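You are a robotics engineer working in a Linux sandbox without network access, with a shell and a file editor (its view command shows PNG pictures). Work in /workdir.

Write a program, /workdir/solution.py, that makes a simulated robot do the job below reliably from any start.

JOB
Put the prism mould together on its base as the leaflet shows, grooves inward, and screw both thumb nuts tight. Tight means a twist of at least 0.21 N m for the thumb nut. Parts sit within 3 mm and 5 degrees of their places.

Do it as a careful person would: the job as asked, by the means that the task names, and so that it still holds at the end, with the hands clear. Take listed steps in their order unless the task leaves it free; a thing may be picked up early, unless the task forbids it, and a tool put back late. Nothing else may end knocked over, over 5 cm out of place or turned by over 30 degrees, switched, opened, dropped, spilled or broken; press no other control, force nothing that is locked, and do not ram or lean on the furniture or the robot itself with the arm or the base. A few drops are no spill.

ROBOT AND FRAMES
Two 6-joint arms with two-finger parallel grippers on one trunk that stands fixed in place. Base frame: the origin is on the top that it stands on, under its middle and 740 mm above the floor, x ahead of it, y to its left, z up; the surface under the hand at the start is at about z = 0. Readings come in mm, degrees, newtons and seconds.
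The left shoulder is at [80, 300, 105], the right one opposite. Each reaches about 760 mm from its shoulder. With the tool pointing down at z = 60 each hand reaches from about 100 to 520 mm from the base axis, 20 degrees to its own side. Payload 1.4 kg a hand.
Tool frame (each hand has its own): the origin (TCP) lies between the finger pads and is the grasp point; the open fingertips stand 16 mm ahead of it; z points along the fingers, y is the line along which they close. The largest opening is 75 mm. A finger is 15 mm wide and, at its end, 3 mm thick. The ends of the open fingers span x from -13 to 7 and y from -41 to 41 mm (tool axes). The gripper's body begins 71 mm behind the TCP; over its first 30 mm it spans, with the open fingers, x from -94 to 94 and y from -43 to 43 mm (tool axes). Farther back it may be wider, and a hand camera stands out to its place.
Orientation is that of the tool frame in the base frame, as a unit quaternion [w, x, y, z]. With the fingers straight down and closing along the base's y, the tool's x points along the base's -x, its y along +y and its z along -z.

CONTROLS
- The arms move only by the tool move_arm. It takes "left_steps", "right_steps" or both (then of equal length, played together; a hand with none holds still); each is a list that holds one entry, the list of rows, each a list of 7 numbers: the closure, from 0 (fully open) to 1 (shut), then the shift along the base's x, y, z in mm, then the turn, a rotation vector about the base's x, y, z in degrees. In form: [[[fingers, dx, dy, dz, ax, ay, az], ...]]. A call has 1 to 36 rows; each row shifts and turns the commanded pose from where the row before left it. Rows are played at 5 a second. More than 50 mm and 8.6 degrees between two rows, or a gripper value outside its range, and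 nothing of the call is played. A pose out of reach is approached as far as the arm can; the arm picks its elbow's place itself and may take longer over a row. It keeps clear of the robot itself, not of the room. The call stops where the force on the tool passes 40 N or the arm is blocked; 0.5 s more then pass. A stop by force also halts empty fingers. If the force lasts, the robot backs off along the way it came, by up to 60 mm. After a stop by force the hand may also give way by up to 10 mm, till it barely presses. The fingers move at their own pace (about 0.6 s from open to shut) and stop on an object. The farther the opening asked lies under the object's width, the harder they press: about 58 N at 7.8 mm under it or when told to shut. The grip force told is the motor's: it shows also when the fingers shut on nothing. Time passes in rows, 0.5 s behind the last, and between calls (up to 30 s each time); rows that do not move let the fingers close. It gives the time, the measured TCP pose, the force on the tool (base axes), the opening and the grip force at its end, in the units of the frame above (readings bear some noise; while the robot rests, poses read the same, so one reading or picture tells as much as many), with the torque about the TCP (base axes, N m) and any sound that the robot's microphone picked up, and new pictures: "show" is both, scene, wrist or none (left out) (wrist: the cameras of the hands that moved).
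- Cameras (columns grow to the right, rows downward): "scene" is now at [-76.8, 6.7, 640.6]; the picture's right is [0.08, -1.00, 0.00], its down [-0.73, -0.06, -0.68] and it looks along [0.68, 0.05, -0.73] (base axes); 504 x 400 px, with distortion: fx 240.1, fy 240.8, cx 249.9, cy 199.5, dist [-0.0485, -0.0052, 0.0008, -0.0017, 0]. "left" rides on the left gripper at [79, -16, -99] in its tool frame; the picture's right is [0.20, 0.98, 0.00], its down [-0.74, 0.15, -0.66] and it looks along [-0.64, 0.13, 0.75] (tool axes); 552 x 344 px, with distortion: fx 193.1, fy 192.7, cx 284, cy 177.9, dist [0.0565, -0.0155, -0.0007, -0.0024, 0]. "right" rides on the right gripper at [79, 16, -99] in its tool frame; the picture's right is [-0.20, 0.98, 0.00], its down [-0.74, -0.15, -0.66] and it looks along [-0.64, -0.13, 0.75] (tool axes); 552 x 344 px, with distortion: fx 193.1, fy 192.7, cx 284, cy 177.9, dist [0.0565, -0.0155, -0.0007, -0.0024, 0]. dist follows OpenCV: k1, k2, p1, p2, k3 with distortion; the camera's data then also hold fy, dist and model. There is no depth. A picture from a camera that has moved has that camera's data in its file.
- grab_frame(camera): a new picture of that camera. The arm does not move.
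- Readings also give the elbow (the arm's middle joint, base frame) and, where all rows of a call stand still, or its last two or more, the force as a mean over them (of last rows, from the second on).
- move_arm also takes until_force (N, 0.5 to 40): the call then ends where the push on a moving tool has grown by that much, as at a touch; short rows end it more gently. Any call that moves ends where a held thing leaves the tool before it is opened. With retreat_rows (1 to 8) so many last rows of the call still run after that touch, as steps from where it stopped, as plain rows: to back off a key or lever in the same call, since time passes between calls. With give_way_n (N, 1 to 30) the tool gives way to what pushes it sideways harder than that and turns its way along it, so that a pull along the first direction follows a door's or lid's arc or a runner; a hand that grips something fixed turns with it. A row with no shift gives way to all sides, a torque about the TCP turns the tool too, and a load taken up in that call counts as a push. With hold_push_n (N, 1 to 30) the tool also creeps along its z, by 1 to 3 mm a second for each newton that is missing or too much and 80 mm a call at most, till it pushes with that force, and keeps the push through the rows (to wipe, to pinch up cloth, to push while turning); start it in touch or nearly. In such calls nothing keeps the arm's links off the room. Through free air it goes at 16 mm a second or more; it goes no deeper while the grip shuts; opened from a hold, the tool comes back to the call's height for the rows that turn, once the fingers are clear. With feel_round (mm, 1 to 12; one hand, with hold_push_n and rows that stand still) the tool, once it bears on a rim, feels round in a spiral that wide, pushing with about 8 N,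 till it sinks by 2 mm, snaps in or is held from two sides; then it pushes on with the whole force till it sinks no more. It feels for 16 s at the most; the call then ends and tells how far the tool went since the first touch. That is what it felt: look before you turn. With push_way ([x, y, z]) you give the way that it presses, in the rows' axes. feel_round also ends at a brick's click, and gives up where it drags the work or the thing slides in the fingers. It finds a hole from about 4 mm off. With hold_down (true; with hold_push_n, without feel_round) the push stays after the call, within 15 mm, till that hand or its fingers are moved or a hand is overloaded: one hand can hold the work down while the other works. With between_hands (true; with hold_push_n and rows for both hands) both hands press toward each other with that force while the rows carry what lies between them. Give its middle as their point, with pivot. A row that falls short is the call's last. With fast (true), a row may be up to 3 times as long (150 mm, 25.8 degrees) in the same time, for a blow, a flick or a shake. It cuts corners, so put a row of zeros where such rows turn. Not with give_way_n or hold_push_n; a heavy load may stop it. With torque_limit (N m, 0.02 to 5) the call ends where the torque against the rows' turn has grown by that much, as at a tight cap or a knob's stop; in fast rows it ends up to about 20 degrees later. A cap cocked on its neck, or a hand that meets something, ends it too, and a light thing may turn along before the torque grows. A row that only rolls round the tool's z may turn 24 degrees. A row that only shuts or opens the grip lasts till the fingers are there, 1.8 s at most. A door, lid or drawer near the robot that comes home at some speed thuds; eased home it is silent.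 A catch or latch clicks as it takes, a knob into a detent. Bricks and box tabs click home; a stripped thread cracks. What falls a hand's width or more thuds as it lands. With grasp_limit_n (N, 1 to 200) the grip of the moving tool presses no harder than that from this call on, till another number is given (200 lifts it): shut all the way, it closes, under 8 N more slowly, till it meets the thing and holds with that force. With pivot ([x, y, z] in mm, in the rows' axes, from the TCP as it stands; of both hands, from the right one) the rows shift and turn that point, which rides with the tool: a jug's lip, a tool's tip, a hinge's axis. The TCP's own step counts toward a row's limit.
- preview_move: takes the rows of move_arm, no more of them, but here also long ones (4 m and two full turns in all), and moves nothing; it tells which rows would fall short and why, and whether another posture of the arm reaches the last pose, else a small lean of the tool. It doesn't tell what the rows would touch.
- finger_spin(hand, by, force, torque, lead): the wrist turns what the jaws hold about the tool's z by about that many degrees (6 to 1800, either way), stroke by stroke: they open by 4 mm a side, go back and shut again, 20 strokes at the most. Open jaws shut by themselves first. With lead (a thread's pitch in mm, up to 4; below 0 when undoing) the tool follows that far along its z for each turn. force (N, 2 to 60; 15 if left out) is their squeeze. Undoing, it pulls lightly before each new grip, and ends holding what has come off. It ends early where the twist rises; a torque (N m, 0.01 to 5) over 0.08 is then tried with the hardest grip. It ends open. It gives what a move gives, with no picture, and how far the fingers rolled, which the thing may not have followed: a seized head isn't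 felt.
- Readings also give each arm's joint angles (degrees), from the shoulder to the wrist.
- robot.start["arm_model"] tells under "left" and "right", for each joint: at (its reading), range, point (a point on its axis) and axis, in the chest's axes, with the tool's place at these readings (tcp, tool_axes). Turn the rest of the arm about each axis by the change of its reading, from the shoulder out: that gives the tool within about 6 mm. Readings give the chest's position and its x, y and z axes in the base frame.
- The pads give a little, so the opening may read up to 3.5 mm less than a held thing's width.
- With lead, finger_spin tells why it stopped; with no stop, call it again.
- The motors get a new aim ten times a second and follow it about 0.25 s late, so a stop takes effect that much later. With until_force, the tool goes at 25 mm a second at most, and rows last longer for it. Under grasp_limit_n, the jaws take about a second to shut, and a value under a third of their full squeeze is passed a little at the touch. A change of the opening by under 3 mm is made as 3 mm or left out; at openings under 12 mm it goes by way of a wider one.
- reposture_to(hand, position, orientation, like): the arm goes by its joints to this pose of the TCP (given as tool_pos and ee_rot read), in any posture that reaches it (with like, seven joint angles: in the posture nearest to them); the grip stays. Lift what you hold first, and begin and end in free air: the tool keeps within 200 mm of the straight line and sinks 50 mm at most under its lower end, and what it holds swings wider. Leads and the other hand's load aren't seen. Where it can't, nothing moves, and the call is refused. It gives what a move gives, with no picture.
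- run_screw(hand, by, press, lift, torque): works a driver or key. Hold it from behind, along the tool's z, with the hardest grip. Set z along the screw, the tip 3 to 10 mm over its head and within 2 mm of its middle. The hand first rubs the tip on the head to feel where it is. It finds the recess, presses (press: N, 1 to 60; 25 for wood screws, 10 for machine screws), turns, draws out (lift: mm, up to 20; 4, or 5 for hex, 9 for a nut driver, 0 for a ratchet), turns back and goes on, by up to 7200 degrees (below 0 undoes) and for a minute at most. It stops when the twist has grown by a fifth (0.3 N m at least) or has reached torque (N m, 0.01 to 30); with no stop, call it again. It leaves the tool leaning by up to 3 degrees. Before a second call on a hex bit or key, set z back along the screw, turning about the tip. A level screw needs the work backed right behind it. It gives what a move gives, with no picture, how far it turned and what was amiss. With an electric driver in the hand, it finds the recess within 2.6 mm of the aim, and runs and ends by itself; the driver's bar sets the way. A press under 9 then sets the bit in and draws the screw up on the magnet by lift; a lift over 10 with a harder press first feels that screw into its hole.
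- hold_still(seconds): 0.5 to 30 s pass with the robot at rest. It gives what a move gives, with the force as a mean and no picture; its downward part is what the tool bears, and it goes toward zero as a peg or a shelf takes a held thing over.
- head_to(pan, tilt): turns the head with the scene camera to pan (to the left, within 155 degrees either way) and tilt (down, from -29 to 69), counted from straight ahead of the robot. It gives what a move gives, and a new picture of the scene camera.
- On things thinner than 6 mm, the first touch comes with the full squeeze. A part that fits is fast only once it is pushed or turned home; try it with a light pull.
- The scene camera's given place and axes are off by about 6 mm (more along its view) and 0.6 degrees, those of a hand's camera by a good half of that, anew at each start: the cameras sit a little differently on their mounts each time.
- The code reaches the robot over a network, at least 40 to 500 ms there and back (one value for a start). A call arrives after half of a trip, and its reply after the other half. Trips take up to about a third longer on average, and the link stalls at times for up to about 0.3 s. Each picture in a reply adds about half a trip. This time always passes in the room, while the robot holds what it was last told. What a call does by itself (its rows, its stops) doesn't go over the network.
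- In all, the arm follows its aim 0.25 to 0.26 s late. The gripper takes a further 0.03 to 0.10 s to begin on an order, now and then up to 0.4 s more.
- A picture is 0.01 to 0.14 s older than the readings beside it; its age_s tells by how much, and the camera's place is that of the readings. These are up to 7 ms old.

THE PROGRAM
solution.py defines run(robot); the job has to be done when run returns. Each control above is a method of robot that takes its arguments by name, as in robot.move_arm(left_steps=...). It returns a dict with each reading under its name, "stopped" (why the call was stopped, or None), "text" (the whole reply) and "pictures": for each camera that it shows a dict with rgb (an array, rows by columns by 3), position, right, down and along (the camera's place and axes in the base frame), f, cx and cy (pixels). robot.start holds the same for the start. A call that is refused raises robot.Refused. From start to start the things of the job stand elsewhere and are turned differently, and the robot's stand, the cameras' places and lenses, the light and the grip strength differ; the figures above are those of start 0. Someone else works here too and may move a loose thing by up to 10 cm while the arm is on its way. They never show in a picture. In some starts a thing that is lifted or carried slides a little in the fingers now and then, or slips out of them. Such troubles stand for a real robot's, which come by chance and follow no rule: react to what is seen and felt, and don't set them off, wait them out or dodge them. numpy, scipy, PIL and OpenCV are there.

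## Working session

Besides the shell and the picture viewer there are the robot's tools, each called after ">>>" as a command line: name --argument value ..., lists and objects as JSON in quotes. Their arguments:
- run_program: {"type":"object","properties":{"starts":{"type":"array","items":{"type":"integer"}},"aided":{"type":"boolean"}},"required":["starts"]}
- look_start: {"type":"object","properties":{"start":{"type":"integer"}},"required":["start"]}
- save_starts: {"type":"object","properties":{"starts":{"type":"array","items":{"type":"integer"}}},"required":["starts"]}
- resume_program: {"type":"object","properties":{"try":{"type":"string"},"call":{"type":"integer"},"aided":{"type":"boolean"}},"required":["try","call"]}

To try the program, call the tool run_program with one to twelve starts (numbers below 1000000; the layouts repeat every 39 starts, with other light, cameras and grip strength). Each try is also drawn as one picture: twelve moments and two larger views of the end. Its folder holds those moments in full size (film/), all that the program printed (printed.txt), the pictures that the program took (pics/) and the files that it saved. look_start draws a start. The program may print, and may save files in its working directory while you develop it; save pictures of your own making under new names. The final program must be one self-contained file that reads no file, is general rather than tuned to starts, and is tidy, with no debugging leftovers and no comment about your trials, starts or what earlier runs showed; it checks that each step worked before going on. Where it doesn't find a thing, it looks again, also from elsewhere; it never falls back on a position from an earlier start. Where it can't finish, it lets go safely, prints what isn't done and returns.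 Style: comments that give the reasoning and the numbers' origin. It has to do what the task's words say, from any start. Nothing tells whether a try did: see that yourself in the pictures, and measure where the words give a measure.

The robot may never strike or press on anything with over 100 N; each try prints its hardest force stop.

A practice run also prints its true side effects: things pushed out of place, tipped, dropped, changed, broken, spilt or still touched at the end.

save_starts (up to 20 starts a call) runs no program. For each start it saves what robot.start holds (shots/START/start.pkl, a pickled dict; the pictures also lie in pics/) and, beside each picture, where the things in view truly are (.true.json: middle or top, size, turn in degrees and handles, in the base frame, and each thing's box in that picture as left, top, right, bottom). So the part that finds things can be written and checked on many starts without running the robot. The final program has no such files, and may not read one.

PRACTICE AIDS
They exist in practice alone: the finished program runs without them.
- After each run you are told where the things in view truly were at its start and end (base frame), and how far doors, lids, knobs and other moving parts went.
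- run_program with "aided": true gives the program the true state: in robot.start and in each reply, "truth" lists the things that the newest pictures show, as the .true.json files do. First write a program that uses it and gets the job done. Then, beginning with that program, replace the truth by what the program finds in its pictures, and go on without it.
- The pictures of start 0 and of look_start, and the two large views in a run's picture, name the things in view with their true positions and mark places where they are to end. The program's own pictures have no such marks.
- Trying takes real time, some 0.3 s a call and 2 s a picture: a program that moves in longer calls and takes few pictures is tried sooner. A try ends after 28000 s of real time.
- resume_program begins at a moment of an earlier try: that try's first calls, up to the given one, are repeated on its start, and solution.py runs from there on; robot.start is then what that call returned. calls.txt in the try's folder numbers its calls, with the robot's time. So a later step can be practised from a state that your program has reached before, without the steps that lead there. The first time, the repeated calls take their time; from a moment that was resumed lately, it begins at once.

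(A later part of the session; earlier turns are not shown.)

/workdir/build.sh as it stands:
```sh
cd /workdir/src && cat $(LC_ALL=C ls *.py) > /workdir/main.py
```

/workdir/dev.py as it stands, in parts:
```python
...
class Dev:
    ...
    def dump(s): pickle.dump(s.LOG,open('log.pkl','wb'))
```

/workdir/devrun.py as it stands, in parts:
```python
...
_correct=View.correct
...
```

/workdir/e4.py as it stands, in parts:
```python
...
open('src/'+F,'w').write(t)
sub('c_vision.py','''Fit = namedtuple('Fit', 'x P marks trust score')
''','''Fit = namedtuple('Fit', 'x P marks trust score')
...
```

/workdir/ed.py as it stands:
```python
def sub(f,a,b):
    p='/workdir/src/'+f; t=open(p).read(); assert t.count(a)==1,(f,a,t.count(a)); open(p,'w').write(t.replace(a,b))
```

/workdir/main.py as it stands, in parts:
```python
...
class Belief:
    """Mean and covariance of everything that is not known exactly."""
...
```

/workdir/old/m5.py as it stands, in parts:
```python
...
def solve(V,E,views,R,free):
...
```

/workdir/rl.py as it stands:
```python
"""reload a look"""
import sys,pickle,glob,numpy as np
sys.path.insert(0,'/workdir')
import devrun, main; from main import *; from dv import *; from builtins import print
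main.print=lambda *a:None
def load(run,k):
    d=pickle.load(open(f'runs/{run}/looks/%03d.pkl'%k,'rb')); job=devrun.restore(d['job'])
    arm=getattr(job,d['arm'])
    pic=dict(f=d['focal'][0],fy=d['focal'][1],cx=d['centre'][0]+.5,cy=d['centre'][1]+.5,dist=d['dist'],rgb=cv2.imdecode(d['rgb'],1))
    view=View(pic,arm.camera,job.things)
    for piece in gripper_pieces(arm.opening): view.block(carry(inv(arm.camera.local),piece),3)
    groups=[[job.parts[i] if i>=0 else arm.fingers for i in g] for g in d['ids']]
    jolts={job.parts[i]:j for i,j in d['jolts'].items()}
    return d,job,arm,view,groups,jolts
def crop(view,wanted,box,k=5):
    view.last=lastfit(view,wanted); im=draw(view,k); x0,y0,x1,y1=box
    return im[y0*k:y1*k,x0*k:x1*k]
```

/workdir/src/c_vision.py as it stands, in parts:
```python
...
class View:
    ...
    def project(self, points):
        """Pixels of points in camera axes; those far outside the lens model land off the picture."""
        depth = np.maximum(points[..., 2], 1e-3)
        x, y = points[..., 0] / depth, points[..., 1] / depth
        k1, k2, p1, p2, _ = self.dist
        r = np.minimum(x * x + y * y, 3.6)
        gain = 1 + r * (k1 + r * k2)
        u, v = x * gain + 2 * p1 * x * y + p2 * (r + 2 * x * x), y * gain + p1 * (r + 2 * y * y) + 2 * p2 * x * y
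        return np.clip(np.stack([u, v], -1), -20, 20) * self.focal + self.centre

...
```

```bash
cd /workdir; cat > t55.py <<'E'
from rl import *
import scipy.linalg
d,job,arm,view,groups,jolts=load('028_start27',13); b=job.belief
_p=Belief.posterior; n=[0]
def p(s,H,w,v):
    x,P=_p(s,H,w,v); n[0]+=1
    if abs(x-s.x)[job.left.offset].max()>1:
        HW=H.T*w; M=np.eye(len(x))+s.P@(HW@H)
        print(n[0],'wild',abs(x-s.x).max(),np.linalg.cond(M),np.abs(M).max(),np.abs(s.P).max(),np.abs(v).max(),w.max(), np.abs(H).max(), np.abs(M@P-s.P).max())
        P2=np.linalg.solve(M,s.P); print('   again',np.abs(P2-P).max(), np.abs(M@P2-s.P).max(), np.abs(P2-P2.T).max()); 
        p_,l,u=scipy.linalg.lu(M); print('   growth',np.abs(u).max(),np.abs(np.diag(u)).min())
        pickle.dump((s.x,s.P,H,w,v),open('v/wild.pkl','wb'))
    return x,P
Belief.posterior=p
devrun._correct(view,groups,jolts); print(n)
E
python t55.py | cut -c1-200; python t55.py | cut -c1-200; OPENBLAS_NUM_THREADS=1 python t55.py | cut -c1-200; python -c "
import numpy; numpy.show_config()" | grep -i -A6 '"blas"' | head -12; python -c "import threadpoolctl; print(threadpoolctl.threadpool_info())"
```

```text
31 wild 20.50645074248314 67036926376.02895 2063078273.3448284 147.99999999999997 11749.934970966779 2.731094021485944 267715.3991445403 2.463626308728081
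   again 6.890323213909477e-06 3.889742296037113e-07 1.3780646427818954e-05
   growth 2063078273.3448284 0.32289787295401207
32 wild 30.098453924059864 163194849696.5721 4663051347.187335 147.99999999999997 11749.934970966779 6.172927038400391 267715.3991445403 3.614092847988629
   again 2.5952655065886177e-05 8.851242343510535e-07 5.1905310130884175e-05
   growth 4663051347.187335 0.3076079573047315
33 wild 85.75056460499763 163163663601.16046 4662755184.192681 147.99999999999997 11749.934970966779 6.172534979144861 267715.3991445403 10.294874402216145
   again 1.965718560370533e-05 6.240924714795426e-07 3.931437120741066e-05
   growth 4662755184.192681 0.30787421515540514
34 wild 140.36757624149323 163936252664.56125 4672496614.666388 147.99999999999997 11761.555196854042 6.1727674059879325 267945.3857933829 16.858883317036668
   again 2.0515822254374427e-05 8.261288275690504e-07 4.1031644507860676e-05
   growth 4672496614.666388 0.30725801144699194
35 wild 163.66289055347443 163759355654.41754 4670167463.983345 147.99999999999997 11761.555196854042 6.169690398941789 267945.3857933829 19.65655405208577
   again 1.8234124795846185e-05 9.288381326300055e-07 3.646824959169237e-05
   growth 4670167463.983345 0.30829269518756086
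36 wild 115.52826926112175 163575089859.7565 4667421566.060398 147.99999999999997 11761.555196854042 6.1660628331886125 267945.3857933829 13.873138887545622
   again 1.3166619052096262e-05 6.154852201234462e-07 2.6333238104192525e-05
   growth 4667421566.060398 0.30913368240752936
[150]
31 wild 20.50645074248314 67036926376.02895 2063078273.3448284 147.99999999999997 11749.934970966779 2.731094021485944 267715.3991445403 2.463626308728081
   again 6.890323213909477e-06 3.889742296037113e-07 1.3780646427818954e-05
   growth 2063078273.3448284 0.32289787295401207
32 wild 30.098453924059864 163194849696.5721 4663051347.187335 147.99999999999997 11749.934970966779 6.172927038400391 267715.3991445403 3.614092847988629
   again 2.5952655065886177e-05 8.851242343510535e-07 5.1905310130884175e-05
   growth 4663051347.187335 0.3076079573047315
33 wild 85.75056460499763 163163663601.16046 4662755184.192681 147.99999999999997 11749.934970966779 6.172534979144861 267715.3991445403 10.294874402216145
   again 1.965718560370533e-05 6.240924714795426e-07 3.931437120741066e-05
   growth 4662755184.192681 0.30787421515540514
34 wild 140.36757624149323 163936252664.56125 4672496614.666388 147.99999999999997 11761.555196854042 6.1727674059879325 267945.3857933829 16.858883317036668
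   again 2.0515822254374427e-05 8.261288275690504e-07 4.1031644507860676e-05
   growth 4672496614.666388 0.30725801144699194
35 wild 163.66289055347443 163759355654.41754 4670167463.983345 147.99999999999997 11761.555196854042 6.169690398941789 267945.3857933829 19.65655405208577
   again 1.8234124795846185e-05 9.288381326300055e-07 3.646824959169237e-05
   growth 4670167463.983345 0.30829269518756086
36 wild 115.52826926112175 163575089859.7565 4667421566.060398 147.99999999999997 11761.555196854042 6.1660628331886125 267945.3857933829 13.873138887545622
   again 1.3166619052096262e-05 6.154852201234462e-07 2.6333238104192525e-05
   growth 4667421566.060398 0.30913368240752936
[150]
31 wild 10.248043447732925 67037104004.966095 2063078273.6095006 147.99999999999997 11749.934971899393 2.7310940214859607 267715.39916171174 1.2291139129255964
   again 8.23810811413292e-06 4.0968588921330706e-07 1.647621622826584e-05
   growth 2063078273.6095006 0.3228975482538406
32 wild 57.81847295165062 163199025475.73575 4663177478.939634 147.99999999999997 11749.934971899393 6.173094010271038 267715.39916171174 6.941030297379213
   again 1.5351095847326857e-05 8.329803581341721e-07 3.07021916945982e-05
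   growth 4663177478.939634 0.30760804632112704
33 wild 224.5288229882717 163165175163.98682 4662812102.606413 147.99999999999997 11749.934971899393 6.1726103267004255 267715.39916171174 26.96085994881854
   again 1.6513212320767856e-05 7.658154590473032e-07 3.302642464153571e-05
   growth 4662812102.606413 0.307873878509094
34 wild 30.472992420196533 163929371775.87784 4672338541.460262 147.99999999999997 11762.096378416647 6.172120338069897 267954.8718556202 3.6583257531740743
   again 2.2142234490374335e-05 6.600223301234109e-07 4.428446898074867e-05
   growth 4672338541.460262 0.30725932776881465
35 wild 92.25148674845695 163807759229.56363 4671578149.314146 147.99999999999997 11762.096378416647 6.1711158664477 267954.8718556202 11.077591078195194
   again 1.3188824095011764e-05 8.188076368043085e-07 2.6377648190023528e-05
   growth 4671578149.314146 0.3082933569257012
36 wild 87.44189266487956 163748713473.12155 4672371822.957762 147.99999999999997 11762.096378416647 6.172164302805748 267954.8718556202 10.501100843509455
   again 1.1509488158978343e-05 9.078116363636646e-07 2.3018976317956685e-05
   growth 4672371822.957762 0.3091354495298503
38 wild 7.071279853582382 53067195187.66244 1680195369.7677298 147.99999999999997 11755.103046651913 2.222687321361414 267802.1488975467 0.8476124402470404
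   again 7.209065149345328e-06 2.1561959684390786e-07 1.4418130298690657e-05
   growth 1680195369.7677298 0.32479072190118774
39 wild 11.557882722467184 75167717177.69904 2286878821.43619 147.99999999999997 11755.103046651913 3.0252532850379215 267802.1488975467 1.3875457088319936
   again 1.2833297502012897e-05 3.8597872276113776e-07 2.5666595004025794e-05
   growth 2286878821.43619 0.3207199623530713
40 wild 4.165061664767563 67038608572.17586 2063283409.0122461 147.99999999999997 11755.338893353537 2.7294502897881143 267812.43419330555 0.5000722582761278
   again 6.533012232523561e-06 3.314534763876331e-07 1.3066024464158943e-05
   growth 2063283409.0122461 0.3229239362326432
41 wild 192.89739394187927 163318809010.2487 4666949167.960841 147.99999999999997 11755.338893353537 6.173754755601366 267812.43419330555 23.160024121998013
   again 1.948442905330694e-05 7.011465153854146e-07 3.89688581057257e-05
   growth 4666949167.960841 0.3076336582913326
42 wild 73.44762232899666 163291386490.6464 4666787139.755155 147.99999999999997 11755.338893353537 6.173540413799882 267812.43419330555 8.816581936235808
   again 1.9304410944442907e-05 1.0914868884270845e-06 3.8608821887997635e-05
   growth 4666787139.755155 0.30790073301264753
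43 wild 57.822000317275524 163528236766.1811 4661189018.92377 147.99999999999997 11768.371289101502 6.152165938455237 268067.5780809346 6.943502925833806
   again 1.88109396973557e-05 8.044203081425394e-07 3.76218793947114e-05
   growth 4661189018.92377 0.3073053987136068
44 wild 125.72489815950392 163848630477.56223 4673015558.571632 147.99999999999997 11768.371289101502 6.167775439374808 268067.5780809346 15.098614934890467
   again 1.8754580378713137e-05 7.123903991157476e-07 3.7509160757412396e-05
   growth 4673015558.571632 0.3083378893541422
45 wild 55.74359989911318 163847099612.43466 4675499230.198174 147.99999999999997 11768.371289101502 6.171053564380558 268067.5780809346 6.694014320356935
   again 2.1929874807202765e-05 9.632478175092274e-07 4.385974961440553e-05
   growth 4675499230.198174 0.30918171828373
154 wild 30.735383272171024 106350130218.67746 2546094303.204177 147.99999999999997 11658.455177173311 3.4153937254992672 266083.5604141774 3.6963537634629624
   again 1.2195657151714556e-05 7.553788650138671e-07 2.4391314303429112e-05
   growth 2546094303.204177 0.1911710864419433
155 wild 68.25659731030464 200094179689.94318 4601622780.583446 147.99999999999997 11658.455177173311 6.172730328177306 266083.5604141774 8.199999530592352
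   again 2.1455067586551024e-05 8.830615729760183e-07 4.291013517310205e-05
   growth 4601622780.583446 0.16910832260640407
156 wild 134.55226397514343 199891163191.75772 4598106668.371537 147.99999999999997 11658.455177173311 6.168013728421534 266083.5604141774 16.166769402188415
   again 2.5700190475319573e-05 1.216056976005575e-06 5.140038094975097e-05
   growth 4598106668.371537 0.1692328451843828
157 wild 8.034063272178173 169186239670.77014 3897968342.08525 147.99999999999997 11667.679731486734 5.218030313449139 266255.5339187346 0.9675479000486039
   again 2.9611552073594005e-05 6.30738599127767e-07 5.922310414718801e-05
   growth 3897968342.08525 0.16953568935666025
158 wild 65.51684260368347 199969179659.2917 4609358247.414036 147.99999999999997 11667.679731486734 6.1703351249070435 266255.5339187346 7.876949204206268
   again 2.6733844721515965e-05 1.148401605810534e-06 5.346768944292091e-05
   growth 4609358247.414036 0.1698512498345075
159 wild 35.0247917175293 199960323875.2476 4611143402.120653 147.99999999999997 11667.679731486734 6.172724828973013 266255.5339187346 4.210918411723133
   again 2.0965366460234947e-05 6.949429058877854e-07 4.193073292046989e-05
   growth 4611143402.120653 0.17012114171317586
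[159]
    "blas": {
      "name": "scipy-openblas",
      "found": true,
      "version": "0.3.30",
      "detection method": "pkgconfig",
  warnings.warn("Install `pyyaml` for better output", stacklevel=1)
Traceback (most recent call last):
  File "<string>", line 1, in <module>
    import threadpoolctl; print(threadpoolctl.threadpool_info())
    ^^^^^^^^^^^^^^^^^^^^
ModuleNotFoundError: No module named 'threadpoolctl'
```

```bash
cd /workdir; python - <<'E'
from ed import sub
sub('c_vision.py','''        depth = np.maximum(points[..., 2], 1e-3)
        x, y = points[..., 0] / depth, points[..., 1] / depth
''','''        x, y = np.moveaxis((points[..., :2] / np.maximum(points[..., 2:], 1e-3)).clip(-20, 20), -1, 0)
''')
sub('c_vision.py','''        return np.clip(np.stack([u, v], -1), -20, 20) * self.focal + self.centre''','''        return np.stack([u, v], -1) * self.focal + self.centre''')
E
sh build.sh; python t55.py | cut -c1-200; grep -n "FORCED\|Trouble\|hunt\|found fallen\|choose\|STEP\|Not done\|HUNT\|grasp miss\|STOP" runs/028_start29/dev.txt | cut -c1-170 | tail -62
```

```text
[150]
421:Trouble: the hand does not get round the fallen wall
431:hunt wall 49.2 fallen wall
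432:found fallen wall [344.87 189.84   5.88] -0.2 tilt [-10.29  -1.57]
433:   HUNT 19 True [([345.0, 194.0, 13.0], 180.0, 71), ([352.0, 51.0, 30.0], 86.0, 0), ([402.0, 48.0, 30.0], 86.0, 0), ([302.0, 55.0, 30.0], 86.0, 0)]
435:hunt wall 59.5 None
436:   HUNT 20 True [([345.0, 194.0, 13.0], 180.0, 71), ([352.0, 51.0, 30.0], 86.0, 0), ([402.0, 48.0, 30.0], 86.0, 0), ([302.0, 55.0, 30.0], 86.0, 0)]
437:STEP ('wall', -75.0)
438:choose left fallen wall 2 55.63614534931301 0.9008172780928425
439:choose right fallen wall 0 1093.6210005211872 0.9200606456897621
440:choose left fallen wall 14 0.05866045325159299 0.6209672219496298
441:choose right fallen wall 12 1093.6210005211872 1093.160924801662
445:  grasp miss [ 0.8  -0.06 -8.82  0.11 -0.24 -0.36]
446:Trouble: the hand does not get round the fallen wall
456:hunt wall 49.8 fallen wall
457:found fallen wall [345.1  189.97   5.85] -0.2 tilt [-10.51  -1.36]
458:   HUNT 21 True [([345.0, 194.0, 13.0], 180.0, 71), ([352.0, 51.0, 30.0], 86.0, 0), ([402.0, 48.0, 30.0], 86.0, 0), ([302.0, 55.0, 30.0], 86.0, 0)]
460:hunt wall 61.7 None
461:   HUNT 22 True [([345.0, 194.0, 13.0], 180.0, 71), ([352.0, 51.0, 30.0], 86.0, 0), ([402.0, 48.0, 30.0], 86.0, 0), ([302.0, 55.0, 30.0], 86.0, 0)]
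462:STEP ('wall', -75.0)
463:choose left fallen wall 2 54.80782273328754 0.9010822633756621
464:choose right fallen wall 0 1093.620960643965 0.9198925387856522
465:choose left fallen wall 16 0.12351282568913055 0.7263634474735757
466:choose right fallen wall 12 1093.620960643965 1093.1610599782962
471:  grasp miss [ -1.09  -0.01 -10.14   0.04   0.49  -0.14]
472:Trouble: the hand does not get round the fallen wall
482:hunt wall 46.7 fallen wall
483:found fallen wall [345.14 189.4    5.8 ] -0.3 tilt [-10.29  -1.26]
484:   HUNT 23 True [([345.0, 194.0, 13.0], 180.0, 71), ([352.0, 51.0, 30.0], 86.0, 0), ([402.0, 48.0, 30.0], 86.0, 0), ([302.0, 55.0, 30.0], 86.0, 0)]
486:hunt wall 57.7 None
487:   HUNT 24 True [([345.0, 194.0, 13.0], 180.0, 71), ([352.0, 51.0, 30.0], 86.0, 0), ([402.0, 48.0, 30.0], 86.0, 0), ([302.0, 55.0, 30.0], 86.0, 0)]
488:STEP ('wall', -75.0)
489:choose left fallen wall 2 54.00166410562828 0.9008934531442899
490:choose right fallen wall 0 1093.6209167780808 0.9197748493304908
491:choose left fallen wall 15 0.08904671430515929 0.6533352567412494
492:choose right fallen wall 12 1093.6209167780808 1093.1611533603862
497:  grasp miss [ -0.09  -0.3  -10.82   0.53  -0.12  -0.33]
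498:Trouble: the hand does not get round the fallen wall
508:hunt wall 48.0 fallen wall
509:found fallen wall [345.1  189.76   5.81] -0.2 tilt [-10.18  -1.32]
510:   HUNT 25 True [([345.0, 194.0, 13.0], 180.0, 71), ([352.0, 51.0, 30.0], 86.0, 0), ([402.0, 48.0, 30.0], 86.0, 0), ([302.0, 55.0, 30.0], 86.0, 0)]
512:hunt wall 58.4 None
513:   HUNT 26 True [([345.0, 194.0, 13.0], 180.0, 71), ([352.0, 51.0, 30.0], 86.0, 0), ([402.0, 48.0, 30.0], 86.0, 0), ([302.0, 55.0, 30.0], 86.0, 0)]
514:STEP ('wall', -75.0)
515:choose left fallen wall 2 54.64756931798621 0.9009792776554523
516:choose right fallen wall 0 1093.6205804950637 0.9197149620707049
517:choose left fallen wall 12 0.09451677589996399 0.695460237700151
518:choose right fallen wall 12 1093.6205804950637 1093.161215963133
522:  grasp miss [ -1.25  -0.55 -10.36   0.84  -0.06  -0.68]
523:Trouble: the hand does not get round the fallen wall
533:hunt wall 47.8 fallen wall
534:found fallen wall [345.23 189.31   5.16] -0.3 tilt [-9.26 -1.6 ]
535:   HUNT 27 True [([345.0, 194.0, 13.0], 180.0, 71), ([352.0, 51.0, 30.0], 86.0, 0), ([402.0, 48.0, 30.0], 86.0, 0), ([302.0, 55.0, 30.0], 86.0, 0)]
537:hunt wall 54.1 None
538:   HUNT 28 True [([345.0, 194.0, 13.0], 180.0, 71), ([352.0, 51.0, 30.0], 86.0, 0), ([402.0, 48.0, 30.0], 86.0, 0), ([302.0, 55.0, 30.0], 86.0, 0)]
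539:STEP ('wall', -75.0)
540:choose left fallen wall 2 55.85871068476569 0.9006277310938613
541:choose right fallen wall 0 1093.6203977110702 0.919578607018121
542:choose left fallen wall 17 0.05473509782877242 0.5829415067598768
543:choose right fallen wall 12 1093.6203977110702 1093.1613121953192
547:  grasp miss [-0.86 -0.01 -9.8   0.85 -0.11 -0.7 ]
548:Trouble: the hand does not get round the fallen wall
549:Not done eight attempts have failed
```

```bash
cd /workdir; cp dev_stub.py solution.py; cat solution.py; python mock.py 19; tail -2 /tmp/m/dev.txt | cut -c1-200; df -h . | tail -1
```

```text
import sys; sys.path.insert(0,'/workdir')
import devrun
def run(robot): devrun.go(robot)
   TEXT 468 move_arm ['']
real s 12.507253170013428 cpu 16.728014759
/dev/vda        252G   11G   71G  13% /
```

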